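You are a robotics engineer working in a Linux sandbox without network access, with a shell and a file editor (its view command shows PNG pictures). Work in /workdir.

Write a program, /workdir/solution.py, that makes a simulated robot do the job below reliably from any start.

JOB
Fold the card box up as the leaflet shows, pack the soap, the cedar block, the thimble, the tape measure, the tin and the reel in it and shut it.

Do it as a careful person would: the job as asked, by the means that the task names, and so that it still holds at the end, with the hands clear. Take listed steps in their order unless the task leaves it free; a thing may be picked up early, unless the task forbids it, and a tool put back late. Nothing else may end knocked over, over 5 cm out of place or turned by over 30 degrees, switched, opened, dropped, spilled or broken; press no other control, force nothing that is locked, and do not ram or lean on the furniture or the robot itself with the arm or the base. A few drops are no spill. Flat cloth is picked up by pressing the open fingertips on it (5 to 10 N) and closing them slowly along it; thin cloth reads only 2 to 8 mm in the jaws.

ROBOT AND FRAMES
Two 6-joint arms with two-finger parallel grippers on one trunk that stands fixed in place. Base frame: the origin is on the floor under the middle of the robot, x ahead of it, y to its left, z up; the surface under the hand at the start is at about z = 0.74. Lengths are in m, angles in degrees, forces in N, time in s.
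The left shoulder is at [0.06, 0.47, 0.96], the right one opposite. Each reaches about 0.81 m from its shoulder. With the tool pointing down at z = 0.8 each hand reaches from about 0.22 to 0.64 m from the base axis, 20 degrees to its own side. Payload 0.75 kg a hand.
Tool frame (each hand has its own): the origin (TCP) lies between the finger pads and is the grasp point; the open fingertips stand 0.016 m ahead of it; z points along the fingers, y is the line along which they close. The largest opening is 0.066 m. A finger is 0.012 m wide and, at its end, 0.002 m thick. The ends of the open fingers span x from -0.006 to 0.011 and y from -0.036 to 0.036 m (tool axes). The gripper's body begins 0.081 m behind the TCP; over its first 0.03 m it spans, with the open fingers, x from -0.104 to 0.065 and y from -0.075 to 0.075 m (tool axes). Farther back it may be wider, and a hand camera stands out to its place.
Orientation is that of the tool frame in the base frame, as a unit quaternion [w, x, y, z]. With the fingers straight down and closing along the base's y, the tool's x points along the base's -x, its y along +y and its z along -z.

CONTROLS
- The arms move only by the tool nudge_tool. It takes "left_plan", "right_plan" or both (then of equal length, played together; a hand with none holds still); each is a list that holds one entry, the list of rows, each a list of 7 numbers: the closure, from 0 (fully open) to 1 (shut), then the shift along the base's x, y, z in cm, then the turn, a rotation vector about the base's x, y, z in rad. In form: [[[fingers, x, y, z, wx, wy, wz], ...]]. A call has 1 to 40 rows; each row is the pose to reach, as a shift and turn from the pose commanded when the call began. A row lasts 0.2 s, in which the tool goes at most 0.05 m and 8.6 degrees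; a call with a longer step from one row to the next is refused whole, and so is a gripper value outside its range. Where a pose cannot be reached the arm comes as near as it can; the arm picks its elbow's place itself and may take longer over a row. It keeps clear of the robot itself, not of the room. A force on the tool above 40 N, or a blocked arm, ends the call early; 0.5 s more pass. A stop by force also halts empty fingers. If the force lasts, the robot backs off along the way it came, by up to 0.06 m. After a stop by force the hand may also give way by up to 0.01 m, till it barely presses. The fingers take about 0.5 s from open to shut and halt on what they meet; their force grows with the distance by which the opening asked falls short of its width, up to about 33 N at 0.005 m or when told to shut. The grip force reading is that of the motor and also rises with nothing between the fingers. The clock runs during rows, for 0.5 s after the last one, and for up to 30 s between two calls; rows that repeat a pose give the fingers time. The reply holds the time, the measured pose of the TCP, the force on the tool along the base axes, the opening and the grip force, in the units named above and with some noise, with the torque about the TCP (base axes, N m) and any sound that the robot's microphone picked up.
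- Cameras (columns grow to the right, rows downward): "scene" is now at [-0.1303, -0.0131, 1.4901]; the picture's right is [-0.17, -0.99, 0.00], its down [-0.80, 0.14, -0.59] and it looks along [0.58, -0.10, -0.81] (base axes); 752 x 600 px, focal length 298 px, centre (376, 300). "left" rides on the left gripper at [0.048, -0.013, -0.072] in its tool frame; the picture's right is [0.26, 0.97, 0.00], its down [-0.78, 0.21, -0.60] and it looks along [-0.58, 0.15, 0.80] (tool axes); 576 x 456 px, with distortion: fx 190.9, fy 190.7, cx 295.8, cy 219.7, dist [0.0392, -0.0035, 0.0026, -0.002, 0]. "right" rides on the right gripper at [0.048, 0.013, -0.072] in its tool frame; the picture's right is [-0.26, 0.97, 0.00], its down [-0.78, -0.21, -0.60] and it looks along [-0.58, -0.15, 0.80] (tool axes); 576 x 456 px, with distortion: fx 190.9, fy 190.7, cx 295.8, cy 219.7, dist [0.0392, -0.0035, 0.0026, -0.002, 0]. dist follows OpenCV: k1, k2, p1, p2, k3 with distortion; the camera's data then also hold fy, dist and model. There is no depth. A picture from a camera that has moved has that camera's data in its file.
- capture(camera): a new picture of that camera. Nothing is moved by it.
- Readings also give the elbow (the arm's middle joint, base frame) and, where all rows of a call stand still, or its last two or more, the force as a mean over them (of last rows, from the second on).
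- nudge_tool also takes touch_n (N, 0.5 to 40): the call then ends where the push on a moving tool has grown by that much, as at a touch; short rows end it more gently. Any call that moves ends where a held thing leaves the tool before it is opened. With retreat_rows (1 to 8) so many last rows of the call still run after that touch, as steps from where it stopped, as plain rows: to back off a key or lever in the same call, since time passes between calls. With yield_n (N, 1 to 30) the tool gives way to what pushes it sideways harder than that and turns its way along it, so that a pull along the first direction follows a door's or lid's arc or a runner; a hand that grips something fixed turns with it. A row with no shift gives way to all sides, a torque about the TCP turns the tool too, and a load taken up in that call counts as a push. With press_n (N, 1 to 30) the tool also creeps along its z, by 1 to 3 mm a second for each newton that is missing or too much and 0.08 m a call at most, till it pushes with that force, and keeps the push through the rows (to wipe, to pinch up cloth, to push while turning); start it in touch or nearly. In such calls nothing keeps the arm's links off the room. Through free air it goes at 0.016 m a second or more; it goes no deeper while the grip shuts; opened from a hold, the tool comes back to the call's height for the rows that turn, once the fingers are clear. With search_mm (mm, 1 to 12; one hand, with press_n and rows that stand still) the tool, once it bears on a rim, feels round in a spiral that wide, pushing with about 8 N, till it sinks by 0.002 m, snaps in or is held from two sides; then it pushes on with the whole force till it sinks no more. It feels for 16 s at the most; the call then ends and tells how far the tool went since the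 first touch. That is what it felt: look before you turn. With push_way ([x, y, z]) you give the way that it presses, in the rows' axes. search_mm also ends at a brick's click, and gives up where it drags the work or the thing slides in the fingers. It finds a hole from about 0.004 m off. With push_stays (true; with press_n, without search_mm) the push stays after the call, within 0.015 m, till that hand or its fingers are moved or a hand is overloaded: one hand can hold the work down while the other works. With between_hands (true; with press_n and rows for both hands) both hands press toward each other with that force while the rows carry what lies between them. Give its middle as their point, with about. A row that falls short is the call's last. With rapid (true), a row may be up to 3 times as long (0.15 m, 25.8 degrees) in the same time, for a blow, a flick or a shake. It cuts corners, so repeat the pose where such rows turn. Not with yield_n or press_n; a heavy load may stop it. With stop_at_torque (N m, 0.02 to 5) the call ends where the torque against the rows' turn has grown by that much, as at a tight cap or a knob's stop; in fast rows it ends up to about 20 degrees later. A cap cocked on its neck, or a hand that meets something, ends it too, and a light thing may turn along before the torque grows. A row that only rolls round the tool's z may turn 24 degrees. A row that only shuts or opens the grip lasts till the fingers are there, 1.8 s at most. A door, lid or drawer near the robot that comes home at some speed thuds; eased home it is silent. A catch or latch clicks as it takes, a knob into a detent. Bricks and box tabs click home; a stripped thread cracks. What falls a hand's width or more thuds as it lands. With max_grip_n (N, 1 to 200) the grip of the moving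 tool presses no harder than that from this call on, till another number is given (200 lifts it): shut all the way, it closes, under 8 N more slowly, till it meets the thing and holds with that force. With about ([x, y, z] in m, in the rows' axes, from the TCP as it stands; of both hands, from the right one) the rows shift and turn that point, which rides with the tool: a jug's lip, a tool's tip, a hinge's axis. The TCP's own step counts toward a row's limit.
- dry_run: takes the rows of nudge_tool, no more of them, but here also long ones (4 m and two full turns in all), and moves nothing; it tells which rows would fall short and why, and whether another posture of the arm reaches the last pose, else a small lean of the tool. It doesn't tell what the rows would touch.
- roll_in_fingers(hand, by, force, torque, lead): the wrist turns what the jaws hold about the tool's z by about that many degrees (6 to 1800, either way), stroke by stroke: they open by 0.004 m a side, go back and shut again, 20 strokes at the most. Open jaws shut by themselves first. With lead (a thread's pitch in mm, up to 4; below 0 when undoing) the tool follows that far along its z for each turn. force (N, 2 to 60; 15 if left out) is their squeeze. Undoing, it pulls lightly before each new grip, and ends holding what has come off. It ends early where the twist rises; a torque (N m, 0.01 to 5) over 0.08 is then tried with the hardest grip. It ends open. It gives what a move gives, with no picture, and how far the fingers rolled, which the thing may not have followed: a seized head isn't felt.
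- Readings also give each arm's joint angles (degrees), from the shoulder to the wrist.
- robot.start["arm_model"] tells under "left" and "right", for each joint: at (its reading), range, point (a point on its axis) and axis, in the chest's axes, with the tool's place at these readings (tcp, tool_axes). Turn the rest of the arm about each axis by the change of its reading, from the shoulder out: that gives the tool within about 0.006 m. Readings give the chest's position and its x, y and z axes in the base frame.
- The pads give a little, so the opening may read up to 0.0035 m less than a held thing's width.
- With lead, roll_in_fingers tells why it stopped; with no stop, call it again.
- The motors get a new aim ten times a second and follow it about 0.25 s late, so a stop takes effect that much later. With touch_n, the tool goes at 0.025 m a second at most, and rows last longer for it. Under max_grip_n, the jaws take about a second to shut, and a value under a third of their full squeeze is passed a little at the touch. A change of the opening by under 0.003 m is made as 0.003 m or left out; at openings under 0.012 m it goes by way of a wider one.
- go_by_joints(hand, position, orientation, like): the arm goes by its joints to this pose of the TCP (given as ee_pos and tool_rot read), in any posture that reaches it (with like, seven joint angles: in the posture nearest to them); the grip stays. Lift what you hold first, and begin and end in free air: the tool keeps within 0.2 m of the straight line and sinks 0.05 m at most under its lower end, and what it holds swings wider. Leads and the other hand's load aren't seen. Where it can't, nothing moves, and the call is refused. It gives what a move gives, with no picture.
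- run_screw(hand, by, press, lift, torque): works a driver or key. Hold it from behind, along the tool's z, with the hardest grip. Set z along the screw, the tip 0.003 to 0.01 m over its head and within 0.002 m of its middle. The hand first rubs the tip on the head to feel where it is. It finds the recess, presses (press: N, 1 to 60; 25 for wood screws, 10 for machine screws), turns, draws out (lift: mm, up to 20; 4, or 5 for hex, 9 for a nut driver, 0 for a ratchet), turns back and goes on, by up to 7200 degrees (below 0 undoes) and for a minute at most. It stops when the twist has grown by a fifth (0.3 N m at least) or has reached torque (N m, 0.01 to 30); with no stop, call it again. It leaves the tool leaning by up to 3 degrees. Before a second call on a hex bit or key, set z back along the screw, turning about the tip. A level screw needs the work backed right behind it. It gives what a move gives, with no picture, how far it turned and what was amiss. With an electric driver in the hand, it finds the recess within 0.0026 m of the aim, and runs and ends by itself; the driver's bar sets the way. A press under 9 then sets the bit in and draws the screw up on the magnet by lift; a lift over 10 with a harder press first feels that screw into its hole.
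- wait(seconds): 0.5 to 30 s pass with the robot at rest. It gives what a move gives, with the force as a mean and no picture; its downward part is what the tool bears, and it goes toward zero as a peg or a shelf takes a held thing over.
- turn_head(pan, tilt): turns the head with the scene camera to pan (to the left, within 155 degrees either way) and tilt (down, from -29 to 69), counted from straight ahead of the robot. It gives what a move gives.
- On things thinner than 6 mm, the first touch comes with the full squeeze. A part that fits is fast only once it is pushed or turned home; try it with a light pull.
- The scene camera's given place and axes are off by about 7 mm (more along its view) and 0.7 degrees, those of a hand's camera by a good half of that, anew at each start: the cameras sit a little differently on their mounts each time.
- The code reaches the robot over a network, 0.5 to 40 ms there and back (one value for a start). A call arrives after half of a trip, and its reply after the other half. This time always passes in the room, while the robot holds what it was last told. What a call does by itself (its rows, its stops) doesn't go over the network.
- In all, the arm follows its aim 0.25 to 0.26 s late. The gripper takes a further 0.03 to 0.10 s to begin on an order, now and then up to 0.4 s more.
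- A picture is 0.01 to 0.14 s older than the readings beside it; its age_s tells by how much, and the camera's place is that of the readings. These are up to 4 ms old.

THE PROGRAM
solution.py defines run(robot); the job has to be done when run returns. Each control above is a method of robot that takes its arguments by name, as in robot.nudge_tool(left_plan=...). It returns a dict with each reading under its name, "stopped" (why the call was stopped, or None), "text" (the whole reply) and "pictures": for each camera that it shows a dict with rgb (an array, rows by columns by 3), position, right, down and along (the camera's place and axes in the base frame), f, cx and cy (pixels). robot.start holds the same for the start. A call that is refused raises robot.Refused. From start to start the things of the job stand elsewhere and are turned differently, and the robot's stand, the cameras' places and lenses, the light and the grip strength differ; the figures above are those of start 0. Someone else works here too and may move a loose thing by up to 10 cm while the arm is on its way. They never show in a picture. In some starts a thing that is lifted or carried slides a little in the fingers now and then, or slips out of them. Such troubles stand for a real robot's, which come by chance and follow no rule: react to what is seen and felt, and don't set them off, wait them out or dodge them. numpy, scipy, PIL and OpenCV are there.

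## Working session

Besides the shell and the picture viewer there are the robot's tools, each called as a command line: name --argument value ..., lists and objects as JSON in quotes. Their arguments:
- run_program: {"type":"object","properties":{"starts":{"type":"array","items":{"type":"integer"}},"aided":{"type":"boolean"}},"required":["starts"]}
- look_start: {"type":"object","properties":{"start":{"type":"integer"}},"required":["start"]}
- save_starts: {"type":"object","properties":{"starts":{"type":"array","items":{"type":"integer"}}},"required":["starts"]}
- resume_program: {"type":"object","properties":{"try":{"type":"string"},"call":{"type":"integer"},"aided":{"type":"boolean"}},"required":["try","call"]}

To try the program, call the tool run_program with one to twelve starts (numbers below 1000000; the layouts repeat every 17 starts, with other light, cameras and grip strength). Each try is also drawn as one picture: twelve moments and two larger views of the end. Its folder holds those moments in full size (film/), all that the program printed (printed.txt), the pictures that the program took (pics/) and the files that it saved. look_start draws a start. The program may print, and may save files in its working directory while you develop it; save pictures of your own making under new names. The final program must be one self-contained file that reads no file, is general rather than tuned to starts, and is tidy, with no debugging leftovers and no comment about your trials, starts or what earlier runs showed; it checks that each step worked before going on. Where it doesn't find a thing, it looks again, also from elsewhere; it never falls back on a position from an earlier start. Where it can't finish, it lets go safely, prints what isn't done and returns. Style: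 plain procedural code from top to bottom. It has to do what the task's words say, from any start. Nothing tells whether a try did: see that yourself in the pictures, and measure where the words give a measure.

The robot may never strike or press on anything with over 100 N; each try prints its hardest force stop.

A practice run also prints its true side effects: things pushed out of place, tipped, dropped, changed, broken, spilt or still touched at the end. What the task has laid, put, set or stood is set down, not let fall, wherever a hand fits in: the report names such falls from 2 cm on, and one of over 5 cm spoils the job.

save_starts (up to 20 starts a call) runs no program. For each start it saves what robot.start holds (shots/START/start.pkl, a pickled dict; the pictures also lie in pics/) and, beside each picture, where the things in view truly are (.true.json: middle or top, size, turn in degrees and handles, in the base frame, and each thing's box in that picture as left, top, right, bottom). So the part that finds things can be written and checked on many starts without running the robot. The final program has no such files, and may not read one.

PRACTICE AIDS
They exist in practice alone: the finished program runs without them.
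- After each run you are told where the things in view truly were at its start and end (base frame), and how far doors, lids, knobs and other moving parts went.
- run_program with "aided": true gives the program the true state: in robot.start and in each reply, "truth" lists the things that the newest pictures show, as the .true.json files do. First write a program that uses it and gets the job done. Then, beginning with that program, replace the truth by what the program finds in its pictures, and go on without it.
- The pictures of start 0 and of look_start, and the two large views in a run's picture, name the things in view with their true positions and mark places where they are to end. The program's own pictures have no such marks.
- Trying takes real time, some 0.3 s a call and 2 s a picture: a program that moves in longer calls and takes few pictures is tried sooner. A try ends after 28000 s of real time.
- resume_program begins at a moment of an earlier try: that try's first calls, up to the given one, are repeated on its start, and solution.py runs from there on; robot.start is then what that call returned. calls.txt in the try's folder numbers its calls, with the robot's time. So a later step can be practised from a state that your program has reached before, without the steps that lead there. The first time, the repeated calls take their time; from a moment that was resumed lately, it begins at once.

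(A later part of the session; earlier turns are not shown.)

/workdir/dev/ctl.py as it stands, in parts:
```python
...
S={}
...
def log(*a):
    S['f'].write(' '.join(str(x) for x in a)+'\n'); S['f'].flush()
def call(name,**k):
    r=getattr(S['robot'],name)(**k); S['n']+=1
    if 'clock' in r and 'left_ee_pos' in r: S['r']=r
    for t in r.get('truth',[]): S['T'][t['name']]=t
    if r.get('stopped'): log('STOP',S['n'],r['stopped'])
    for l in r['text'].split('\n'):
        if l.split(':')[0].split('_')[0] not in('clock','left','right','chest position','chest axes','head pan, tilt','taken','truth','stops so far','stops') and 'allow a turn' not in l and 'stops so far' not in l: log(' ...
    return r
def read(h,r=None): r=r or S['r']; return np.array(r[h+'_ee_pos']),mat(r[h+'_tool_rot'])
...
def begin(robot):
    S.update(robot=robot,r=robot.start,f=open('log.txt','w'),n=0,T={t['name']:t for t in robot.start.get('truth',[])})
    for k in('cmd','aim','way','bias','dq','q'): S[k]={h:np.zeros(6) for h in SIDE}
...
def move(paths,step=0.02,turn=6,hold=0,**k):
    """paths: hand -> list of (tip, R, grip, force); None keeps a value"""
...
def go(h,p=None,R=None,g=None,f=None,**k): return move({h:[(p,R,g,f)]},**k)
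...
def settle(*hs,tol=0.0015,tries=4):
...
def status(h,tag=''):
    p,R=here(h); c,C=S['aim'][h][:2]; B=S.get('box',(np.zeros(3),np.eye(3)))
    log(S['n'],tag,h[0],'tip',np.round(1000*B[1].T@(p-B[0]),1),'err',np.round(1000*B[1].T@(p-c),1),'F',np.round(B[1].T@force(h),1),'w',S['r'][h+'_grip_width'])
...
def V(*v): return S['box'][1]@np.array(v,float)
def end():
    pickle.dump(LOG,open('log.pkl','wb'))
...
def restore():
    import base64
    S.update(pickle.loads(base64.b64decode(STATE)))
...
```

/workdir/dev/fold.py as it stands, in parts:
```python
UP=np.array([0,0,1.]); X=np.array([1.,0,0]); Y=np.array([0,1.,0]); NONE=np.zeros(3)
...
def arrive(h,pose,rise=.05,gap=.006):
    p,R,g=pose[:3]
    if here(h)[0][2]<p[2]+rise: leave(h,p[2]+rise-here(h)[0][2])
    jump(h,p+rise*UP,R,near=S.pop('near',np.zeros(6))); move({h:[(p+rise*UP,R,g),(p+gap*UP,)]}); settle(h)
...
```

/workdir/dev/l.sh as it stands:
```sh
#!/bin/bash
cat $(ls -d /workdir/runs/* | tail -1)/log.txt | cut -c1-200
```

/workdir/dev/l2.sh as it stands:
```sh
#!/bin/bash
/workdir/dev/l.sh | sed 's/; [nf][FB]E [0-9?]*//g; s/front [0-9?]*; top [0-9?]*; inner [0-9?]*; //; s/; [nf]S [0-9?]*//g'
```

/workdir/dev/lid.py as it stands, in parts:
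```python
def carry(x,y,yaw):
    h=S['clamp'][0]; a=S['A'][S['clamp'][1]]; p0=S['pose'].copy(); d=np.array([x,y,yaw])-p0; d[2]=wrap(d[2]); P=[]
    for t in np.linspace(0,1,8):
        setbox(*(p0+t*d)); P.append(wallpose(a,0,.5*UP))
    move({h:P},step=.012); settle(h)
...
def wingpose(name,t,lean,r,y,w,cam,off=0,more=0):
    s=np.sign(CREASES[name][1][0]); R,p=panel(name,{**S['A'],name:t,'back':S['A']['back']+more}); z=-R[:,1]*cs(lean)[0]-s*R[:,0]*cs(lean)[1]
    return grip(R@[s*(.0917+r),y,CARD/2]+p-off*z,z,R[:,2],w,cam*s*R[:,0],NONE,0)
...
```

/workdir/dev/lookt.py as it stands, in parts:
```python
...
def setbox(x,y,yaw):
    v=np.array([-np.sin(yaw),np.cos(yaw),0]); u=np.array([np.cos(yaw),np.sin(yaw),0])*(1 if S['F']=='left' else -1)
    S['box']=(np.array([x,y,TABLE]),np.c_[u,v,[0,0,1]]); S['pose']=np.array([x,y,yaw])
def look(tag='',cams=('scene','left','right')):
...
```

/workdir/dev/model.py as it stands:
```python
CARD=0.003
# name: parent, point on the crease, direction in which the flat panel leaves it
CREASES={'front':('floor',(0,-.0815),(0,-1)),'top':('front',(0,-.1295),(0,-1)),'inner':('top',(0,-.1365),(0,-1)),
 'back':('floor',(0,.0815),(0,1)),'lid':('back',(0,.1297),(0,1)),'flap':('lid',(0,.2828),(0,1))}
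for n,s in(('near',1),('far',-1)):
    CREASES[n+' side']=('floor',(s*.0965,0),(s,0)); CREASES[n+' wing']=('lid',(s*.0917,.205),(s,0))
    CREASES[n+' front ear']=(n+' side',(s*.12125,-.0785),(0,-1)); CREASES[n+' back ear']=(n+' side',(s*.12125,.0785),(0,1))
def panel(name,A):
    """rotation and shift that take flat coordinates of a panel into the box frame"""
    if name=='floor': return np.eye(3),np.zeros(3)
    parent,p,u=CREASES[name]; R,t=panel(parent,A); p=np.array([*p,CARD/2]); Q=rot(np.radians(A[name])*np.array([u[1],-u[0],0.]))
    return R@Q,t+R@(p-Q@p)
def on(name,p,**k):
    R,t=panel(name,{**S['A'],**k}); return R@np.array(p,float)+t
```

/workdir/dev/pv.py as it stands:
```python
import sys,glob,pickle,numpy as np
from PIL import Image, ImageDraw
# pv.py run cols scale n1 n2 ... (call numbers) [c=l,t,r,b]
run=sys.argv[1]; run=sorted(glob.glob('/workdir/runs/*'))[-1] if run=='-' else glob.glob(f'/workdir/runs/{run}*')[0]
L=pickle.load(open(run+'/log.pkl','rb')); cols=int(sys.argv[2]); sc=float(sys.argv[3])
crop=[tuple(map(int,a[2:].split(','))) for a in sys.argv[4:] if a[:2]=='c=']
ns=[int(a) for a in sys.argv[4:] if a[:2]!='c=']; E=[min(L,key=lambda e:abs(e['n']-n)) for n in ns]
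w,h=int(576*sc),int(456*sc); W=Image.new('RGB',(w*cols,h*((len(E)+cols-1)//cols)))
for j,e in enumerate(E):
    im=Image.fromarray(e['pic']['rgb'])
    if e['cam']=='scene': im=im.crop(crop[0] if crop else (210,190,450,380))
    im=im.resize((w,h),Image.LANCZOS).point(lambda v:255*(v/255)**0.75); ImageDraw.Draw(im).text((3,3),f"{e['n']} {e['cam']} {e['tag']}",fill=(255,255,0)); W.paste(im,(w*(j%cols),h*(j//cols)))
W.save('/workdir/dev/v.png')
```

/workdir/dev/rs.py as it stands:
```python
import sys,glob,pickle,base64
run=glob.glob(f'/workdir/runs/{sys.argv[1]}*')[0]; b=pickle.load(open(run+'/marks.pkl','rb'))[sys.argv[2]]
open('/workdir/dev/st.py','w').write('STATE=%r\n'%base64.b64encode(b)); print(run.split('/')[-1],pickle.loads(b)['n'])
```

```bash
cd /workdir/dev
python3 - <<'E'
import pickle
L=pickle.load(open('/workdir/runs/063_start7/log.pkl','rb'))
T={}
for e in L:
    if e['n']<=660:
        for t in e['truth']: T[t['name']]=t
for n in('card box','card box inside','card box lid','card box lid flap','card box right lid wing','card box wall top'): print(T.get(n))
E
python3 pv.py 063 3 0.8 653 654 656 657 659 660; cat ../runs/063_start7/printed.txt | tail -5
```

```text
{'name': 'card box', 'centre': [0.405, 0.011, 0.741], 'size': [0.193, 0.163, 0.003], 'yaw': 170.0, 'tilt': 0, 'foot_top_z': [0.74, 0.743]}
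{'name': 'card box inside', 'top': [0.405, 0.01, 0.743], 'size': [0.166, 0.126], 'yaw': 170.0}
{'name': 'card box lid', 'centre': [0.404, 0.005, 0.786], 'moves': 'turns', 'axis': [-0.98, 0.18, 0.0], 'pivot': [0.391, -0.07, 0.789], 'now': 93.6, 'shut_open': [90.0, 0.0]}
{'name': 'card box lid flap', 'centre': [0.418, 0.081, 0.763], 'handles': [[0.418, 0.081, 0.751]], 'moves': 'turns', 'axis': [-0.98, 0.18, 0.0], 'pivot': [0.418, 0.08, 0.783], 'now': 87.1, 'shut_open': [90.0, 0.0]}
{'name': 'card box right lid wing', 'centre': [0.317, 0.023, 0.768], 'handles': [[0.32, 0.033, 0.754]], 'moves': 'turns', 'axis': [-0.18, -0.98, 0.04], 'pivot': [0.314, 0.022, 0.786], 'now': 97.7, 'shut_open': [90.0, 0.0]}
{'name': 'card box wall top', 'centre': [0.419, 0.088, 0.79], 'moves': 'turns', 'axis': [0.98, -0.18, 0.0], 'pivot': [0.42, 0.092, 0.789], 'now': 81.7, 'shut_open': [90.0, 0.0]}
```

View /workdir/dev/leaf.png

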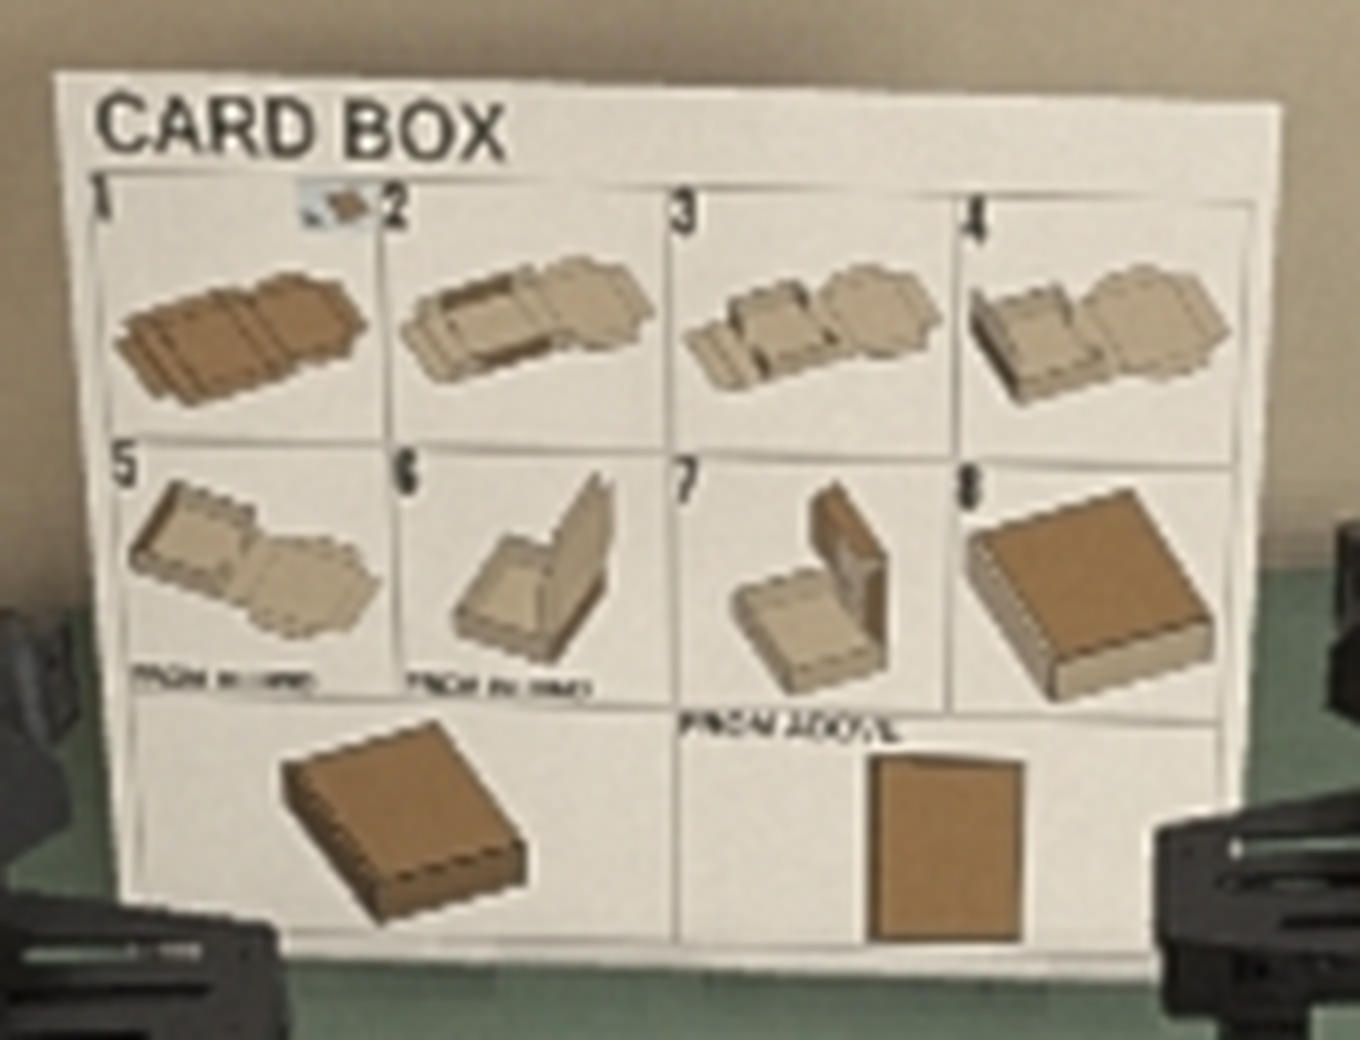

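View /workdir/dev/v.png

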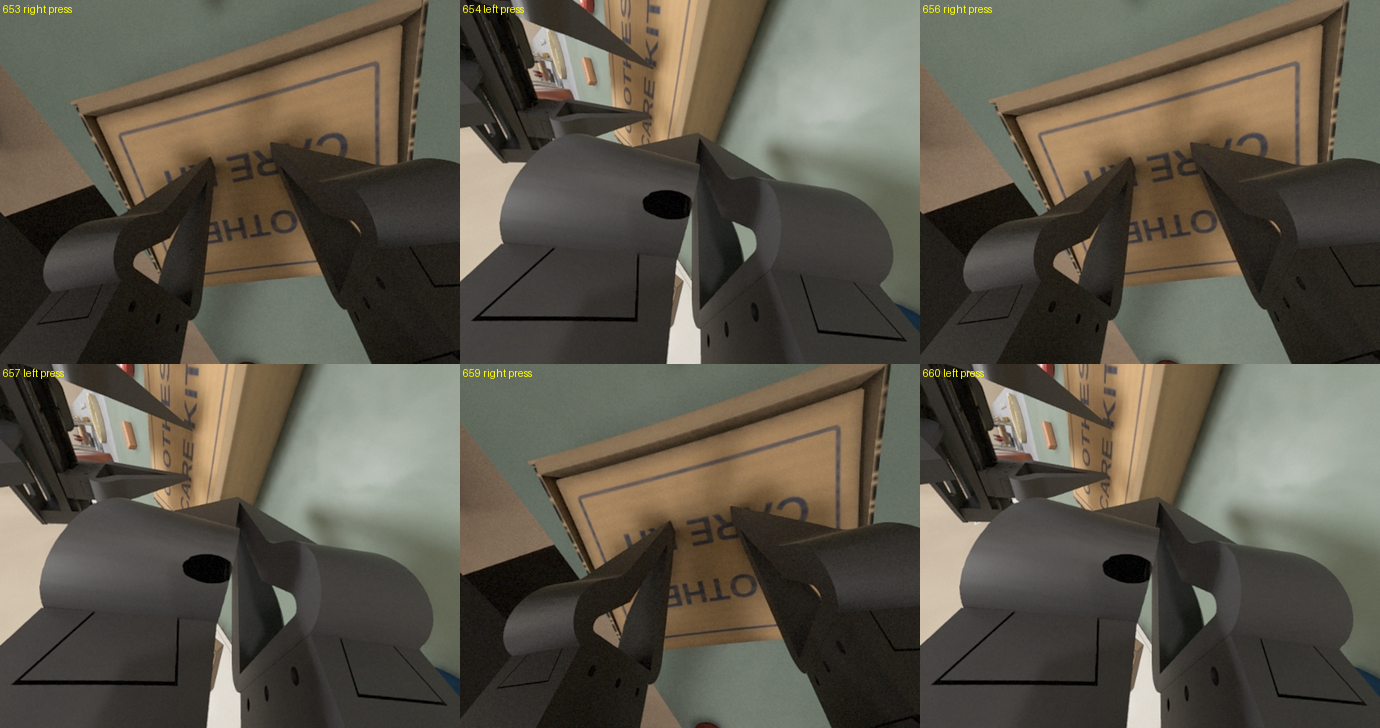

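```bash
cd /workdir/dev; cat > m1.py <<'E'
def run(robot):
    begin(robot); restore(); F,B=S['F'],S['B']
    try:
        look(); p=S['aim'][B][0].copy()
        for f in(25,30):
            go(B,f=-f*UP,hold=3); status(B); look('hard',(B,F))
        go(B,f=-4*UP); go(B,p+.005*UP); look('light',(B,F))
        for i in range(14): call('wait',seconds=30)
        look('held',(B,F)); go(B,p+.03*UP,f=NONE); look('up',(B,F)); go(B,p+.1*UP+V(0,.05,0)); go(B,p+.16*UP+V(0,.2,0)); look('free'); call('wait',seconds=30); look('free')
    except Exception as e:
        import traceback; log('ERR',traceback.format_exc()[-400:])
    end()
E
python3 rs.py 063 pressed; ./mk.sh st.py ctl.py model.py lookt.py fold.py lid.py m1.py
```

```text
063_start7 660
```

resume_program --try "063_start7" --call 660 --aided true

```text
start 7: the program ran to its end; ended at 1265 s after 41 calls; force stops 0; side effects: none; picture: runs/064_start7/film.png
truly, at the start (base frame, m): card box middle [0.451, 0.01, 0.741], turned -174.0 degrees; soap middle [0.57, 0.316, 0.75], turned -145.0 degrees; card box inside top [0.451, 0.009, 0.743], turned -174.0 degrees; cedar block middle [0.404, -0.362, 0.749], turned -159.0 degrees; thimble middle [0.612, -0.432, 0.751], turned -69.0 degrees; tape measure middle [0.283, -0.286, 0.748], turned -47.0 degrees; tin middle [0.456, 0.268, 0.749], turned 136.0 degrees; reel middle [0.378, 0.354, 0.752], turned -112.0 degrees; card box inner wall middle [0.434, 0.17, 0.741], turned to 0.0 degrees (shut 90.0, open 0.0); card box wall top middle [0.437, 0.143, 0.741], turned to -0.0 degrees (shut 90.0, open 0.0); card box front wall middle [0.44, 0.116, 0.741], turned to -0.0 degrees (shut 90.0, open 0.0); card box right front ear middle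 [0.32, 0.104, 0.741], turned to -0.0 degrees (shut 90.0, open 0.0); card box right side middle [0.331, -0.003, 0.741], turned to 0.0 degrees (shut 90.0, open 0.0); card box left front ear middle [0.559, 0.13, 0.741], turned to -0.0 degrees (shut 90.0, open 0.0); card box right back ear middle [0.343, -0.107, 0.741], turned to 0.0 degrees (shut 90.0, open 0.0); card box left side middle [0.571, 0.024, 0.741], turned to 0.0 degrees (shut 90.0, open 0.0)
truly, at the end (base frame, m): card box middle [0.404, 0.01, 0.741], turned 170.0 degrees; soap middle [0.57, 0.316, 0.75], turned -145.0 degrees; card box inside top [0.404, 0.008, 0.743], turned 170.0 degrees; cedar block middle [0.404, -0.362, 0.749], turned -159.0 degrees; thimble middle [0.612, -0.432, 0.751], turned -69.0 degrees; tape measure middle [0.283, -0.286, 0.748], turned -47.0 degrees; tin middle [0.514, 0.256, 0.749], turned 136.0 degrees; reel middle [0.378, 0.354, 0.752], turned -112.0 degrees; card box wall top middle [0.418, 0.087, 0.79], turned to 81.7 degrees (shut 90.0, open 0.0); card box front wall middle [0.419, 0.09, 0.766], turned to 89.5 degrees (shut 90.0, open 0.0); card box lid flap middle [0.417, 0.079, 0.776], turned to 88.8 degrees (shut 90.0, open 0.0); card box inner wall middle [0.417, 0.083, 0.767], turned to 97.4 degrees (shut 90.0, open 0.0); card box lid middle [0.403, 0.003, 0.793], turned to 90.4 degrees (shut 90.0, open 0.0); card box left lid wing middle [0.492, -0.009, 0.774], turned to 96.5 degrees (shut 90.0, open 0.0); card box left side middle [0.499, -0.007, 0.766], turned to 89.6 degrees (shut 90.0, open 0.0); card box right lid wing middle [0.315, 0.022, 0.774], turned to 97.3 degrees (shut 90.0, open 0.0)
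truly, parts that move: card box inner wall turns from 90 (shut) to 0 (open) degrees: 0 at the start, 0 to 98.9 on the way, 97.4 at the end; card box wall top turns from 90 (shut) to 0 (open) degrees: -0 at the start, -0 to 81.7 on the way, 81.7 at the end; card box front wall turns from 90 (shut) to 0 (open) degrees: -0 at the start, -0 to 90.5 on the way, 89.5 at the end; card box right front ear turns from 90 (shut) to 0 (open) degrees: -0 at the start, -0 to -0 on the way, -0 at the end; card box right side turns from 90 (shut) to 0 (open) degrees: 0 at the start, 0 to 90.1 on the way, 90.1 at the end; card box left front ear turns from 90 (shut) to 0 (open) degrees: -0 at the start, -0 to -0 on the way, -0 at the end; card box right back ear turns from 90 (shut) to 0 (open) degrees: 0 at the start, 0 to 86.7 on the way, 86.7 at the end; card box left side turns from 90 (shut) to 0 (open) degrees: 0 at the start, 0 to 89.6 on the way, 89.6 at the end
```

```bash
cd /workdir/dev; ./l2.sh
```

```text
663  | back 89; lid 94; flap 87; nW 98; fW 97 | 0.4054 0.0111 169.8 0.741 0
664  r tip [  0.8 -22.9  48. ] err [ 1.4  4.2 -5.1] F [-3.2 -8.7 13.5] w 0.04
666 hard | back 88; lid 95; flap 86; nW 98; fW 97 | 0.4049 0.0110 169.9 0.741 0
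667  r tip [  0.4 -23.   48. ] err [ 1.5  4.4 -5.1] F [-3.3 -9.1 16.7] w 0.04
669 hard | back 88; lid 95; flap 86; nW 97; fW 97 | 0.4049 0.0110 169.9 0.741 0
673 light | back 88; lid 94; flap 86; nW 97; fW 96 | 0.4043 0.0100 169.8 0.741 0
689 held | back 87; lid 90; flap 89; nW 97; fW 96 | 0.4042 0.0100 169.8 0.741 0
692 up | back 87; lid 90; flap 89; nW 97; fW 96 | 0.4042 0.0100 169.8 0.741 0
697 free | back 87; lid 90; flap 89; nW 97; fW 96 | 0.4043 0.0101 169.8 0.741 0
701 free | back 87; lid 90; flap 89; nW 97; fW 96 | 0.4043 0.0101 169.8 0.741 0
```

```bash
cd /workdir/dev
cat > m1.py <<'E'
def run(robot):
    begin(robot); restore(); F,B=S['F'],S['B']
    try:
        look(); p=S['aim'][B][0].copy()
        go(B,f=-30*UP,hold=3); look('hard',(B,F))
        for T in(0,1,1,2,2,4,4):
            go(B,p,f=-6*UP)
            for i in range(T): call('wait',seconds=30)
            look('held %d'%T,(B,F)); go(B,p+.018*UP,f=NONE); status(B); look('up',(B,F))
    except Exception as e:
        import traceback; log('ERR',traceback.format_exc()[-400:])
    end()
E
./mk.sh st.py ctl.py model.py lookt.py fold.py lid.py m1.py
```

```text
(no output)
```

resume_program --try "063_start7" --call 660 --aided true

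```text
start 7: the program ran to its end; ended at 1240 s after 62 calls; force stops 0; side effects: none; picture: runs/065_start7/film.png
truly, at the start (base frame, m): card box middle [0.451, 0.01, 0.741], turned -174.0 degrees; soap middle [0.57, 0.316, 0.75], turned -145.0 degrees; card box inside top [0.451, 0.009, 0.743], turned -174.0 degrees; cedar block middle [0.404, -0.362, 0.749], turned -159.0 degrees; thimble middle [0.612, -0.432, 0.751], turned -69.0 degrees; tape measure middle [0.283, -0.286, 0.748], turned -47.0 degrees; tin middle [0.456, 0.268, 0.749], turned 136.0 degrees; reel middle [0.378, 0.354, 0.752], turned -112.0 degrees; card box inner wall middle [0.434, 0.17, 0.741], turned to 0.0 degrees (shut 90.0, open 0.0); card box wall top middle [0.437, 0.143, 0.741], turned to -0.0 degrees (shut 90.0, open 0.0); card box front wall middle [0.44, 0.116, 0.741], turned to -0.0 degrees (shut 90.0, open 0.0); card box right front ear middle [0.32, 0.104, 0.741], turned to -0.0 degrees (shut 90.0, open 0.0); card box right side middle [0.331, -0.003, 0.741], turned to 0.0 degrees (shut 90.0, open 0.0); card box left front ear middle [0.559, 0.13, 0.741], turned to -0.0 degrees (shut 90.0, open 0.0); card box right back ear middle [0.343, -0.107, 0.741], turned to 0.0 degrees (shut 90.0, open 0.0); card box left side middle [0.571, 0.024, 0.741], turned to 0.0 degrees (shut 90.0, open 0.0)
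truly, at the end (base frame, m): card box middle [0.393, -0.007, 0.742], turned 170.0 degrees; soap middle [0.57, 0.316, 0.75], turned -145.0 degrees; cedar block middle [0.404, -0.362, 0.749], turned -159.0 degrees; tape measure middle [0.283, -0.286, 0.748], turned -47.0 degrees; tin middle [0.514, 0.256, 0.749], turned 136.0 degrees; reel middle [0.378, 0.354, 0.752], turned -112.0 degrees; card box lid flap middle [0.405, 0.061, 0.786], turned to 90.7 degrees (shut 90.0, open 0.0); card box lid middle [0.392, -0.015, 0.798], turned to 86.9 degrees (shut 90.0, open 0.0); card box wall top middle [0.407, 0.07, 0.79], turned to 81.7 degrees (shut 90.0, open 0.0); card box inner wall middle [0.406, 0.066, 0.767], turned to 97.4 degrees (shut 90.0, open 0.0); card box front wall middle [0.408, 0.073, 0.766], turned to 89.5 degrees (shut 90.0, open 0.0); card box left lid wing middle [0.481, -0.026, 0.78], turned to 96.4 degrees (shut 90.0, open 0.0); card box left side middle [0.488, -0.024, 0.766], turned to 89.6 degrees (shut 90.0, open 0.0); card box right lid wing middle [0.304, 0.006, 0.78], turned to 97.2 degrees (shut 90.0, open 0.0); card box right side middle [0.298, 0.01, 0.766], turned to 89.9 degrees (shut 90.0, open 0.0); card box back wall middle [0.379, -0.089, 0.766], turned to 86.9 degrees (shut 90.0, open 0.0)
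truly, parts that move: card box inner wall turns from 90 (shut) to 0 (open) degrees: 0 at the start, 0 to 97.4 on the way, 97.4 at the end; card box wall top turns from 90 (shut) to 0 (open) degrees: -0 at the start, -0 to 81.7 on the way, 81.7 at the end; card box front wall turns from 90 (shut) to 0 (open) degrees: -0 at the start, -0 to 89.5 on the way, 89.5 at the end; card box right front ear turns from 90 (shut) to 0 (open) degrees: -0 at the start, -0 to -0 on the way, -0 at the end; card box right side turns from 90 (shut) to 0 (open) degrees: 0 at the start, 0 to 90.1 on the way, 89.9 at the end; card box left front ear turns from 90 (shut) to 0 (open) degrees: -0 at the start, -0 to -0 on the way, -0 at the end; card box right back ear turns from 90 (shut) to 0 (open) degrees: 0 at the start, 0 to 0 on the way, 0 at the end; card box left side turns from 90 (shut) to 0 (open) degrees: 0 at the start, 0 to 89.7 on the way, 89.6 at the end
```

```bash
cd /workdir/dev; ./l2.sh
```

```text
663  | back 89; lid 94; flap 87; nW 98; fW 97 | 0.4054 0.0111 169.8 0.741 0
666 hard | back 88; lid 95; flap 86; nW 98; fW 97 | 0.4049 0.0104 170.0 0.741 0
669 held 0 | back 88; lid 94; flap 86; nW 97; fW 97 | 0.4049 0.0105 170.0 0.741 0
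670  r tip [ -0.9 -26.2  70.4] err [ 0.2  1.6 -0.7] F [ 0.5 -0.8 -0.4] w 0.04
672 up | back 87; lid 84; flap 92; nW 97; fW 97 | 0.4050 0.0108 170.0 0.741 0
676 held 1 | back -272; lid 94; flap 90; nW 97; fW 96 | 0.4033 0.0081 169.9 0.741 0
677  r tip [ -2.9 -28.9  69.3] err [-0.8  1.5 -1.7] F [ 0.6  1.2 -1.9] w 0.04
679 up | back 87; lid 85; flap 91; nW 97; fW 96 | 0.4031 0.0078 169.9 0.741 0
683 held 1 | back -272; lid 94; flap 90; nW 97; fW 96 | 0.4019 0.0051 169.9 0.741 0
684  r tip [ -3.8 -32.3  68.3] err [-0.7  1.3 -2.8] F [-0.3  1.5 -2.1] w 0.04
686 up | back 87; lid 85; flap 91; nW 97; fW 96 | 0.4019 0.0052 170.0 0.741 0
691 held 2 | back -272; lid 94; flap 89; nW 97; fW 96 | 0.4010 0.0041 170.0 0.741 0
692  r tip [ -3.9 -32.6  68.1] err [-0.1  2.2 -3. ] F [ 0.5 -0.3 -1.8] w 0.04
694 up | back 87; lid 86; flap 91; nW 97; fW 96 | 0.3999 0.0030 169.9 0.741 0
699 held 2 | back -272; lid 94; flap 89; nW 97; fW 96 | 0.3979 0.0004 169.9 0.741 0
700  r tip [ -6.6 -37.3  67.5] err [-0.4  1.7 -3.6] F [-1.1  0.6 -2.2] w 0.04
702 up | back 87; lid 86; flap 91; nW 97; fW 96 | 0.3980 0.0001 169.9 0.741 0
709 held 4 | back -272; lid 94; flap 88; nW 97; fW 96 | 0.3959 -0.0029 169.9 0.741 0
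710  r tip [ -7.7 -41.7  68.8] err [-0.1  0.8 -2.3] F [ 0.2  0.2 -0.8] w 0.04
712 up | back 87; lid 86; flap 91; nW 97; fW 96 | 0.3960 -0.0039 169.9 0.741 0
719 held 4 | back -271; lid 94; flap 88; nW 97; fW 96 | 0.3942 -0.0063 169.5 0.741 0
720  r tip [ -8.5 -45.   66.6] err [-0.1  1.3 -4.5] F [ 1.5  0.4 -1.5] w 0.04
722 up | back 87; lid 87; flap 91; nW 97?; fW 96 | 0.3931 -0.0071 169.8 0.742 0
```

```bash
cd /workdir/dev; cat > m1.py <<'E'
def run(robot):
    begin(robot); restore(); F,B=S['F'],S['B']
    try:
        look(); p=S['aim'][B][0].copy()
        for f,T in((6,0),(30,0),(6,1),(6,2),(6,4),(6,8)):
            go(B,p,f=-f*UP,hold=3,step=.004)
            for i in range(T): call('wait',seconds=30)
            go(B,p+.015*UP,f=NONE,step=.003); look('up15 %d %d'%(f,T),(B,'scene')); go(B,p+.032*UP,step=.003); call('wait',seconds=2); status(B); look('up32',(B,'scene'))
    except Exception as e:
        import traceback; log('ERR',traceback.format_exc()[-400:])
    end()
E
./mk.sh st.py ctl.py model.py lookt.py fold.py lid.py m1.py
```

```text
(no output)
```

resume_program --try "063_start7" --call 660 --aided true

```text
start 7: the program ran to its end; ended at 1304 s after 66 calls; force stops 1, the hardest at 44 N; side effects: none; picture: runs/066_start7/film.png
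truly, at the start (base frame, m): card box middle [0.451, 0.01, 0.741], turned -174.0 degrees; soap middle [0.57, 0.316, 0.75], turned -145.0 degrees; card box inside top [0.451, 0.009, 0.743], turned -174.0 degrees; cedar block middle [0.404, -0.362, 0.749], turned -159.0 degrees; thimble middle [0.612, -0.432, 0.751], turned -69.0 degrees; tape measure middle [0.283, -0.286, 0.748], turned -47.0 degrees; tin middle [0.456, 0.268, 0.749], turned 136.0 degrees; reel middle [0.378, 0.354, 0.752], turned -112.0 degrees; card box inner wall middle [0.434, 0.17, 0.741], turned to 0.0 degrees (shut 90.0, open 0.0); card box wall top middle [0.437, 0.143, 0.741], turned to -0.0 degrees (shut 90.0, open 0.0); card box front wall middle [0.44, 0.116, 0.741], turned to -0.0 degrees (shut 90.0, open 0.0); card box right front ear middle [0.32, 0.104, 0.741], turned to -0.0 degrees (shut 90.0, open 0.0); card box right side middle [0.331, -0.003, 0.741], turned to 0.0 degrees (shut 90.0, open 0.0); card box left front ear middle [0.559, 0.13, 0.741], turned to -0.0 degrees (shut 90.0, open 0.0); card box right back ear middle [0.343, -0.107, 0.741], turned to 0.0 degrees (shut 90.0, open 0.0); card box left side middle [0.571, 0.024, 0.741], turned to 0.0 degrees (shut 90.0, open 0.0)
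truly, at the end (base frame, m): card box middle [0.409, 0.021, 0.741], turned 168.0 degrees; soap middle [0.57, 0.316, 0.75], turned -145.0 degrees; cedar block middle [0.404, -0.362, 0.749], turned -159.0 degrees; tape measure middle [0.283, -0.286, 0.748], turned -47.0 degrees; tin middle [0.514, 0.256, 0.749], turned 136.0 degrees; reel middle [0.378, 0.354, 0.752], turned -112.0 degrees; card box lid middle [0.407, 0.01, 0.808], turned to 79.6 degrees (shut 90.0, open 0.0); card box wall top middle [0.426, 0.097, 0.789], turned to 94.4 degrees (shut 90.0, open 0.0); card box lid flap middle [0.424, 0.088, 0.808], turned to 88.8 degrees (shut 90.0, open 0.0); card box front wall middle [0.426, 0.101, 0.766], turned to 89.4 degrees (shut 90.0, open 0.0); card box inner wall middle [0.425, 0.094, 0.765], turned to 84.7 degrees (shut 90.0, open 0.0); card box left lid wing middle [0.497, -0.001, 0.791], turned to 96.2 degrees (shut 90.0, open 0.0); card box right lid wing middle [0.321, 0.036, 0.791], turned to 97.2 degrees (shut 90.0, open 0.0); card box back wall middle [0.392, -0.061, 0.766], turned to 86.0 degrees (shut 90.0, open 0.0); card box left side middle [0.504, 0.001, 0.766], turned to 89.7 degrees (shut 90.0, open 0.0); card box right side middle [0.315, 0.041, 0.766], turned to 89.8 degrees (shut 90.0, open 0.0)
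truly, parts that move: card box inner wall turns from 90 (shut) to 0 (open) degrees: 0 at the start, 0 to 97.4 on the way, 84.7 at the end; card box wall top turns from 90 (shut) to 0 (open) degrees: -0 at the start, -0 to 94.4 on the way, 94.4 at the end; card box front wall turns from 90 (shut) to 0 (open) degrees: -0 at the start, -0 to 89.5 on the way, 89.4 at the end; card box right front ear turns from 90 (shut) to 0 (open) degrees: -0 at the start, -0 to -0 on the way, -0 at the end; card box right side turns from 90 (shut) to 0 (open) degrees: 0 at the start, 0 to 90.1 on the way, 89.8 at the end; card box left front ear turns from 90 (shut) to 0 (open) degrees: -0 at the start, -0 to -0 on the way, -0 at the end; card box right back ear turns from 90 (shut) to 0 (open) degrees: 0 at the start, 0 to 0 on the way, 0 at the end; card box left side turns from 90 (shut) to 0 (open) degrees: 0 at the start, 0 to 89.7 on the way, 89.7 at the end
```

```bash
cd /workdir/dev; ./l2.sh
```

```text
663  | back 89; lid 94; flap 87; nW 98; fW 97 | 0.4054 0.0111 169.8 0.741 0
667 up15 6 0 | back 87; lid 87; flap 91; nW 98; fW 97 | 0.4040 0.0100 169.8 0.741 0
669  r tip [ -1.8 -28.5  85.3] err [ 0.  -0.1  0.3] F [ 0.2 -0.2 -1.6] w 0.04
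671 up32 | back 86; lid 78; flap 90; nW 98; fW 97 | 0.4041 0.0101 169.9 0.741 0
STOP 672 stopped in row 9 (right hand): the force on the tool passed its limit at 44 N (the readings are from after the stop); the commanded pose is now the measured one
   ! 672 stopped in row 9 (right hand): the force on the tool passed its limit at 44 N (the readings are from after the stop); the commanded pose is now the measured one
675 up15 30 0 | back 88; lid 77; flap 92; nW 98; fW 97 | 0.4061 0.0135 169.5 0.741 0
677  r tip [ -3.3 -29.9  99.4] err [-3.1 -5.3 14.3] F [ 0.6  0.7 -0.5] w 0.04
679 up32 | back 85; lid 72; flap 90; nW 98; fW 97 | 0.4067 0.0152 169.1 0.741 0
684 up15 6 1 | back 86; lid 79; flap 90; nW 97; fW 96 | 0.4062 0.0149 168.9 0.741 0
686  r tip [ -2.8 -27.7  98.9] err [-2.8 -4.5 13.8] F [ 1.1 -0.3 -1.6] w 0.04
688 up32 | back 85; lid 72; flap 90; nW 97; fW 96 | 0.4063 0.0153 168.9 0.741 0
694 up15 6 2 | back 86; lid 78; flap 90; nW 97; fW 96 | 0.4078 0.0178 168.4 0.741 0
696  r tip [ -2.  -23.9  99.7] err [-3.  -3.8 14.6] F [ 0.4  0.8 -2.1] w 0.04
698 up32 | back 85; lid 72; flap 90; nW 97; fW 96 | 0.4076 0.0182 168.5 0.741 0
706 up15 6 4 | back 86; lid 79; flap 90; nW 97; fW 96 | 0.4073 0.0173 168.4 0.741 0
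708  r tip [ -3.2 -26.1 100.3] err [-3.9 -5.4 15.2] F [-0.7 -0.  -1.9] w 0.04
710 up32 | back 85; lid 71; flap 90; nW 97; fW 96 | 0.4077 0.0182 168.2 0.741 0
722 up15 6 8 | back 86; lid 80; flap 89; nW 97; fW 96 | 0.4093 0.0210 168.1 0.741 0
724  r tip [ -1.9 -21.8  98.3] err [-4.  -5.2 13.2] F [-1.2  0.8 -1.1] w 0.04
726 up32 | back 86; lid 80; flap 89; nW 97; fW 96 | 0.4093 0.0210 168.1 0.741 0
```

```bash
cd /workdir/dev
cat > m1.py <<'E'
def run(robot):
    begin(robot); restore(); F,B=S['F'],S['B']
    try:
        look(); carry(.40,.03,np.radians(165)); go(F,f=-12*UP); look(); name='near wing'; peak=120
        pose=lambda t,w=0,off=0:wingpose(name,t,np.interp(t,[0,110],[20,32]),.029,.248,w,-1,off,15*min(1,t/40))
        S['near']=np.zeros(6); arrive(B,pose(0,.04,.05),.03,0); move({B:[pose(0,.04)]}); settle(B); t=0; tot=0
        for T in(0,10,20,30,30,60,60,90,120,180):
            move({B:[pose(t)]},hold=3,max_grip_n=200); move({B:[pose(a) for a in np.linspace(t,peak,12)]}); look('peak',(B,)); k=T
            while k>0: call('wait',seconds=min(k,30)); k-=30
            look('held',(B,)); tot+=T; t=max(t,.55*peak); move({B:[pose(a) for a in np.linspace(peak,t+8,6)]+[pose(t+8,.06)]},hold=4); look('free %d'%tot,(B,)); t=S['A'][name]
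    except Exception as e:
        import traceback; log('ERR',traceback.format_exc()[-400:])
    end()
E
python3 rs.py 050 lidup; ./mk.sh st.py ctl.py model.py lookt.py fold.py lid.py m1.py
```

```text
050_start7 349
```

resume_program --try "050_start7" --call 349 --aided true

```text
start 7: the program ran to its end; ended at 477 s after 20 calls; force stops 0; side effects: care box right dust is still touched; care box right side is still touched; picture: runs/067_start7/film.png
truly, at the start (base frame, m): card box middle [0.451, 0.01, 0.741], turned -174.0 degrees; soap middle [0.57, 0.316, 0.75], turned -145.0 degrees; card box inside top [0.451, 0.009, 0.743], turned -174.0 degrees; cedar block middle [0.404, -0.362, 0.749], turned -159.0 degrees; thimble middle [0.612, -0.432, 0.751], turned -69.0 degrees; tape measure middle [0.283, -0.286, 0.748], turned -47.0 degrees; tin middle [0.456, 0.268, 0.749], turned 136.0 degrees; reel middle [0.378, 0.354, 0.752], turned -112.0 degrees; card box inner wall middle [0.434, 0.17, 0.741], turned to 0.0 degrees (shut 90.0, open 0.0); card box wall top middle [0.437, 0.143, 0.741], turned to -0.0 degrees (shut 90.0, open 0.0); card box front wall middle [0.44, 0.116, 0.741], turned to -0.0 degrees (shut 90.0, open 0.0); card box right front ear middle [0.32, 0.104, 0.741], turned to -0.0 degrees (shut 90.0, open 0.0); card box right side middle [0.331, -0.003, 0.741], turned to 0.0 degrees (shut 90.0, open 0.0); card box left front ear middle [0.559, 0.13, 0.741], turned to -0.0 degrees (shut 90.0, open 0.0); card box right back ear middle [0.343, -0.107, 0.741], turned to 0.0 degrees (shut 90.0, open 0.0); card box left side middle [0.571, 0.024, 0.741], turned to 0.0 degrees (shut 90.0, open 0.0)
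truly, at the end (base frame, m): card box middle [0.398, 0.027, 0.741], turned 164.0 degrees; card box inside top [0.397, 0.026, 0.743], turned 164.0 degrees; cedar block middle [0.404, -0.362, 0.749], turned -159.0 degrees; tape measure middle [0.283, -0.286, 0.748], turned -47.0 degrees; reel middle [0.378, 0.354, 0.752], turned -112.0 degrees; card box right side middle [0.305, 0.054, 0.766], turned to 90.9 degrees (shut 90.0, open 0.0); card box right lid wing middle [0.286, -0.06, 0.863], turned to 117.9 degrees (shut 90.0, open 0.0); card box lid flap middle [0.355, -0.122, 0.948], turned to 1.1 degrees (shut 90.0, open 0.0); card box lid middle [0.362, -0.097, 0.855], turned to 17.4 degrees (shut 90.0, open 0.0); card box inner wall middle [0.418, 0.099, 0.767], turned to 99.0 degrees (shut 90.0, open 0.0); card box wall top middle [0.419, 0.103, 0.79], turned to 80.1 degrees (shut 90.0, open 0.0); card box front wall middle [0.42, 0.106, 0.766], turned to 89.5 degrees (shut 90.0, open 0.0); card box right back ear middle [0.309, -0.03, 0.765], turned to 88.1 degrees (shut 90.0, open 0.0); card box back wall middle [0.371, -0.064, 0.762], turned to 56.5 degrees (shut 90.0, open 0.0); card box left lid wing middle [0.468, -0.128, 0.858], turned to 0.0 degrees (shut 90.0, open 0.0); card box left side middle [0.491, 0.001, 0.766], turned to 88.7 degrees (shut 90.0, open 0.0)
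truly, parts that move: card box inner wall turns from 90 (shut) to 0 (open) degrees: 0 at the start, -0.9 to 109.1 on the way, 99 at the end; card box wall top turns from 90 (shut) to 0 (open) degrees: -0 at the start, -0 to 93.4 on the way, 80.1 at the end; card box front wall turns from 90 (shut) to 0 (open) degrees: -0 at the start, -0 to 91.2 on the way, 89.5 at the end; card box right front ear turns from 90 (shut) to 0 (open) degrees: -0 at the start, -2.3 to 149.8 on the way, 89.6 at the end; card box right side turns from 90 (shut) to 0 (open) degrees: 0 at the start, 0 to 135.5 on the way, 90.9 at the end; card box left front ear turns from 90 (shut) to 0 (open) degrees: -0 at the start, -0 to 143.6 on the way, 89.6 at the end; card box right back ear turns from 90 (shut) to 0 (open) degrees: 0 at the start, -2.3 to 145.6 on the way, 88.1 at the end; card box left side turns from 90 (shut) to 0 (open) degrees: 0 at the start, 0 to 132.7 on the way, 88.7 at the end
```

```bash
cd /workdir/dev; ./l2.sh | cut -d'|' -f1,2
```

```text
352  | back 44; lid 14 
357  | back 44; lid 14 
368 peak | back 56; lid 17; nW 118 
369 held | back 56; lid 17; nW 118 
ERR ^^^^^^^^^^^^^^^^^^
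  File "solution.py", line 105, in move
    q=wanted(h,cur[h][0]+t*(nxt[h][0]-cur[h][0]),rot(t*w)@cur[h][1],S['q'][h])
  File "solution.py", line 62, in wanted
    if q is None: raise ValueError(f'out of reach {h} {p} {R[:,2]}')
                  ^^^^^^^^^^^^^^^^^^^^^^^^^^^^^^^^^^^^^^^^^^^^^^^^^^
ValueError: out of reach right [ 0.303  -0.0225  0.906 ] [-0.3768 -0.3522 -0.8567]
```

```bash
cd /workdir/runs; for d in 05[2-9]* 06*; do echo $d $(stat -c %y $d/solution.py | cut -c12-19) $(stat -c %w $d | cut -c12-19) $(stat -c %y $d/film.png | cut -c12-19) $(wc -l < $d/calls.txt); done; du -sh /workdir/runs
```

```text
052_start7 13:08:23 13:08:23 00:00:00 511
053_start7 13:13:50 13:13:50 00:00:00 496
054_start7 13:17:16 13:17:16 00:00:00 512
055_start7 13:20:54 13:20:54 00:00:00 403
056_start7 13:37:33 13:37:33 00:00:00 407
057_start7 13:38:43 13:38:43 00:00:00 408
058_start7 13:39:50 13:39:50 00:00:00 475
059_start7 13:43:46 13:43:46 00:00:00 658
060_start7 14:11:52 14:11:52 00:00:00 655
061_start7 14:18:45 14:18:45 00:00:00 667
062_start7 14:25:25 14:25:25 00:00:00 659
063_start7 14:27:49 14:27:49 00:00:00 670
064_start7 14:31:58 14:31:58 00:00:00 701
065_start7 14:50:22 14:50:22 00:00:00 722
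066_start7 15:12:05 15:12:05 00:00:00 726
067_start7 15:28:18 15:28:18 00:00:00 369
2.3G	/workdir/runs
```

```bash
cd /workdir/dev; python3 - <<'E'
s=open('m1.py').read()
s=s.replace("        pose=lambda t,w=0,off=0:wingpose(","        def pose(t,w=0,off=0): S['A'].update(back=44,lid=14); setbox(*P0); return wingpose(").replace("peak=120","peak=120; P0=S['pose'].copy()")
open('m1.py','w').write(s)
E
./mk.sh st.py ctl.py model.py lookt.py fold.py lid.py m1.py
```

```text
(no output)
```

resume_program --try "050_start7" --call 349 --aided true

```text
start 7: the program ran to its end; ended at 1171 s after 97 calls; force stops 0; side effects: care box right side is still touched; picture: runs/068_start7/film.png
truly, at the start (base frame, m): card box middle [0.451, 0.01, 0.741], turned -174.0 degrees; soap middle [0.57, 0.316, 0.75], turned -145.0 degrees; card box inside top [0.451, 0.009, 0.743], turned -174.0 degrees; cedar block middle [0.404, -0.362, 0.749], turned -159.0 degrees; thimble middle [0.612, -0.432, 0.751], turned -69.0 degrees; tape measure middle [0.283, -0.286, 0.748], turned -47.0 degrees; tin middle [0.456, 0.268, 0.749], turned 136.0 degrees; reel middle [0.378, 0.354, 0.752], turned -112.0 degrees; card box inner wall middle [0.434, 0.17, 0.741], turned to 0.0 degrees (shut 90.0, open 0.0); card box wall top middle [0.437, 0.143, 0.741], turned to -0.0 degrees (shut 90.0, open 0.0); card box front wall middle [0.44, 0.116, 0.741], turned to -0.0 degrees (shut 90.0, open 0.0); card box right front ear middle [0.32, 0.104, 0.741], turned to -0.0 degrees (shut 90.0, open 0.0); card box right side middle [0.331, -0.003, 0.741], turned to 0.0 degrees (shut 90.0, open 0.0); card box left front ear middle [0.559, 0.13, 0.741], turned to -0.0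 degrees (shut 90.0, open 0.0); card box right back ear middle [0.343, -0.107, 0.741], turned to 0.0 degrees (shut 90.0, open 0.0); card box left side middle [0.571, 0.024, 0.741], turned to 0.0 degrees (shut 90.0, open 0.0)
truly, at the end (base frame, m): card box middle [0.401, 0.031, 0.742], turned 165.0 degrees; card box inside top [0.401, 0.029, 0.743], turned 165.0 degrees; cedar block middle [0.404, -0.362, 0.749], turned -159.0 degrees; thimble middle [0.612, -0.432, 0.751], turned -69.0 degrees; tape measure middle [0.283, -0.286, 0.748], turned -47.0 degrees; reel middle [0.378, 0.354, 0.752], turned -112.0 degrees; card box right side middle [0.308, 0.056, 0.766], turned to 90.4 degrees (shut 90.0, open 0.0); card box right lid wing middle [0.264, -0.087, 0.849], turned to 59.9 degrees (shut 90.0, open 0.0); card box inner wall middle [0.421, 0.103, 0.767], turned to 98.9 degrees (shut 90.0, open 0.0); card box wall top middle [0.422, 0.106, 0.79], turned to 80.1 degrees (shut 90.0, open 0.0); card box front wall middle [0.423, 0.11, 0.766], turned to 89.5 degrees (shut 90.0, open 0.0); card box right back ear middle [0.313, -0.028, 0.765], turned to 86.8 degrees (shut 90.0, open 0.0); card box lid middle [0.359, -0.124, 0.837], turned to 12.6 degrees (shut 90.0, open 0.0); card box lid flap middle [0.345, -0.177, 0.916], turned to 0.9 degrees (shut 90.0, open 0.0); card box back wall middle [0.375, -0.065, 0.758], turned to 42.8 degrees (shut 90.0, open 0.0); card box left side middle [0.495, 0.005, 0.766], turned to 88.7 degrees (shut 90.0, open 0.0)
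truly, parts that move: card box inner wall turns from 90 (shut) to 0 (open) degrees: 0 at the start, 0 to 99 on the way, 98.9 at the end; card box wall top turns from 90 (shut) to 0 (open) degrees: -0 at the start, -0 to 80.1 on the way, 80.1 at the end; card box front wall turns from 90 (shut) to 0 (open) degrees: -0 at the start, -0 to 89.5 on the way, 89.5 at the end; card box right front ear turns from 90 (shut) to 0 (open) degrees: -0 at the start, -0 to -0 on the way, -0 at the end; card box right side turns from 90 (shut) to 0 (open) degrees: 0 at the start, 0 to 91 on the way, 90.4 at the end; card box left front ear turns from 90 (shut) to 0 (open) degrees: -0 at the start, -0 to 89.6 on the way, 89.6 at the end; card box right back ear turns from 90 (shut) to 0 (open) degrees: 0 at the start, 0 to 88.1 on the way, 86.8 at the end; card box left side turns from 90 (shut) to 0 (open) degrees: 0 at the start, 0 to 88.7 on the way, 88.7 at the end
```

```bash
cd /workdir/dev; ./l2.sh | cut -d'|' -f1,2
```

```text
352  | back 44; lid 14 
357  | back 45; lid 14 
368 peak | back 57; lid 17; nW 118 
369 held | back 57; lid 17; nW 118 
371 free 0 | back 43; lid 13; nW 60 
374 peak | back 43; lid 13; nW 60 
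376 held | back 43; lid 13; nW 60 
378 free 10 | back 43; lid 13; nW 60 
381 peak | back 43; lid 13; nW 60 
383 held | back 43; lid 13; nW 60 
385 free 30 | back 43; lid 13; nW 60 
388 peak | back 43; lid 13; nW 60 
390 held | back 43; lid 13; nW 60 
392 free 60 | back 43; lid 13; nW 60 
395 peak | back 43; lid 13; nW 60 
397 held | back 43; lid 13; nW 60 
399 free 90 | back 43; lid 13; nW 60 
402 peak | back 43; lid 13; nW 60 
405 held | back 43; lid 13; nW 60 
407 free 150 | back 43; lid 13; nW 60 
410 peak | back 43; lid 13; nW 60 
413 held | back 43; lid 13; nW 60 
415 free 210 | back 43; lid 13; nW 60 
418 peak | back 43; lid 13; nW 60 
422 held | back 43; lid 13; nW 60 
424 free 300 | back 43; lid 13; nW 60 
427 peak | back 43; lid 13; nW 60 
432 held | back 43; lid 13; nW 60 
434 free 420 | back 43; lid 13; nW 60 
437 peak | back 43; lid 13; nW 60 
444 held | back 43; lid 13; nW 60 
446 free 600 | back 43; lid 13; nW 60 
```

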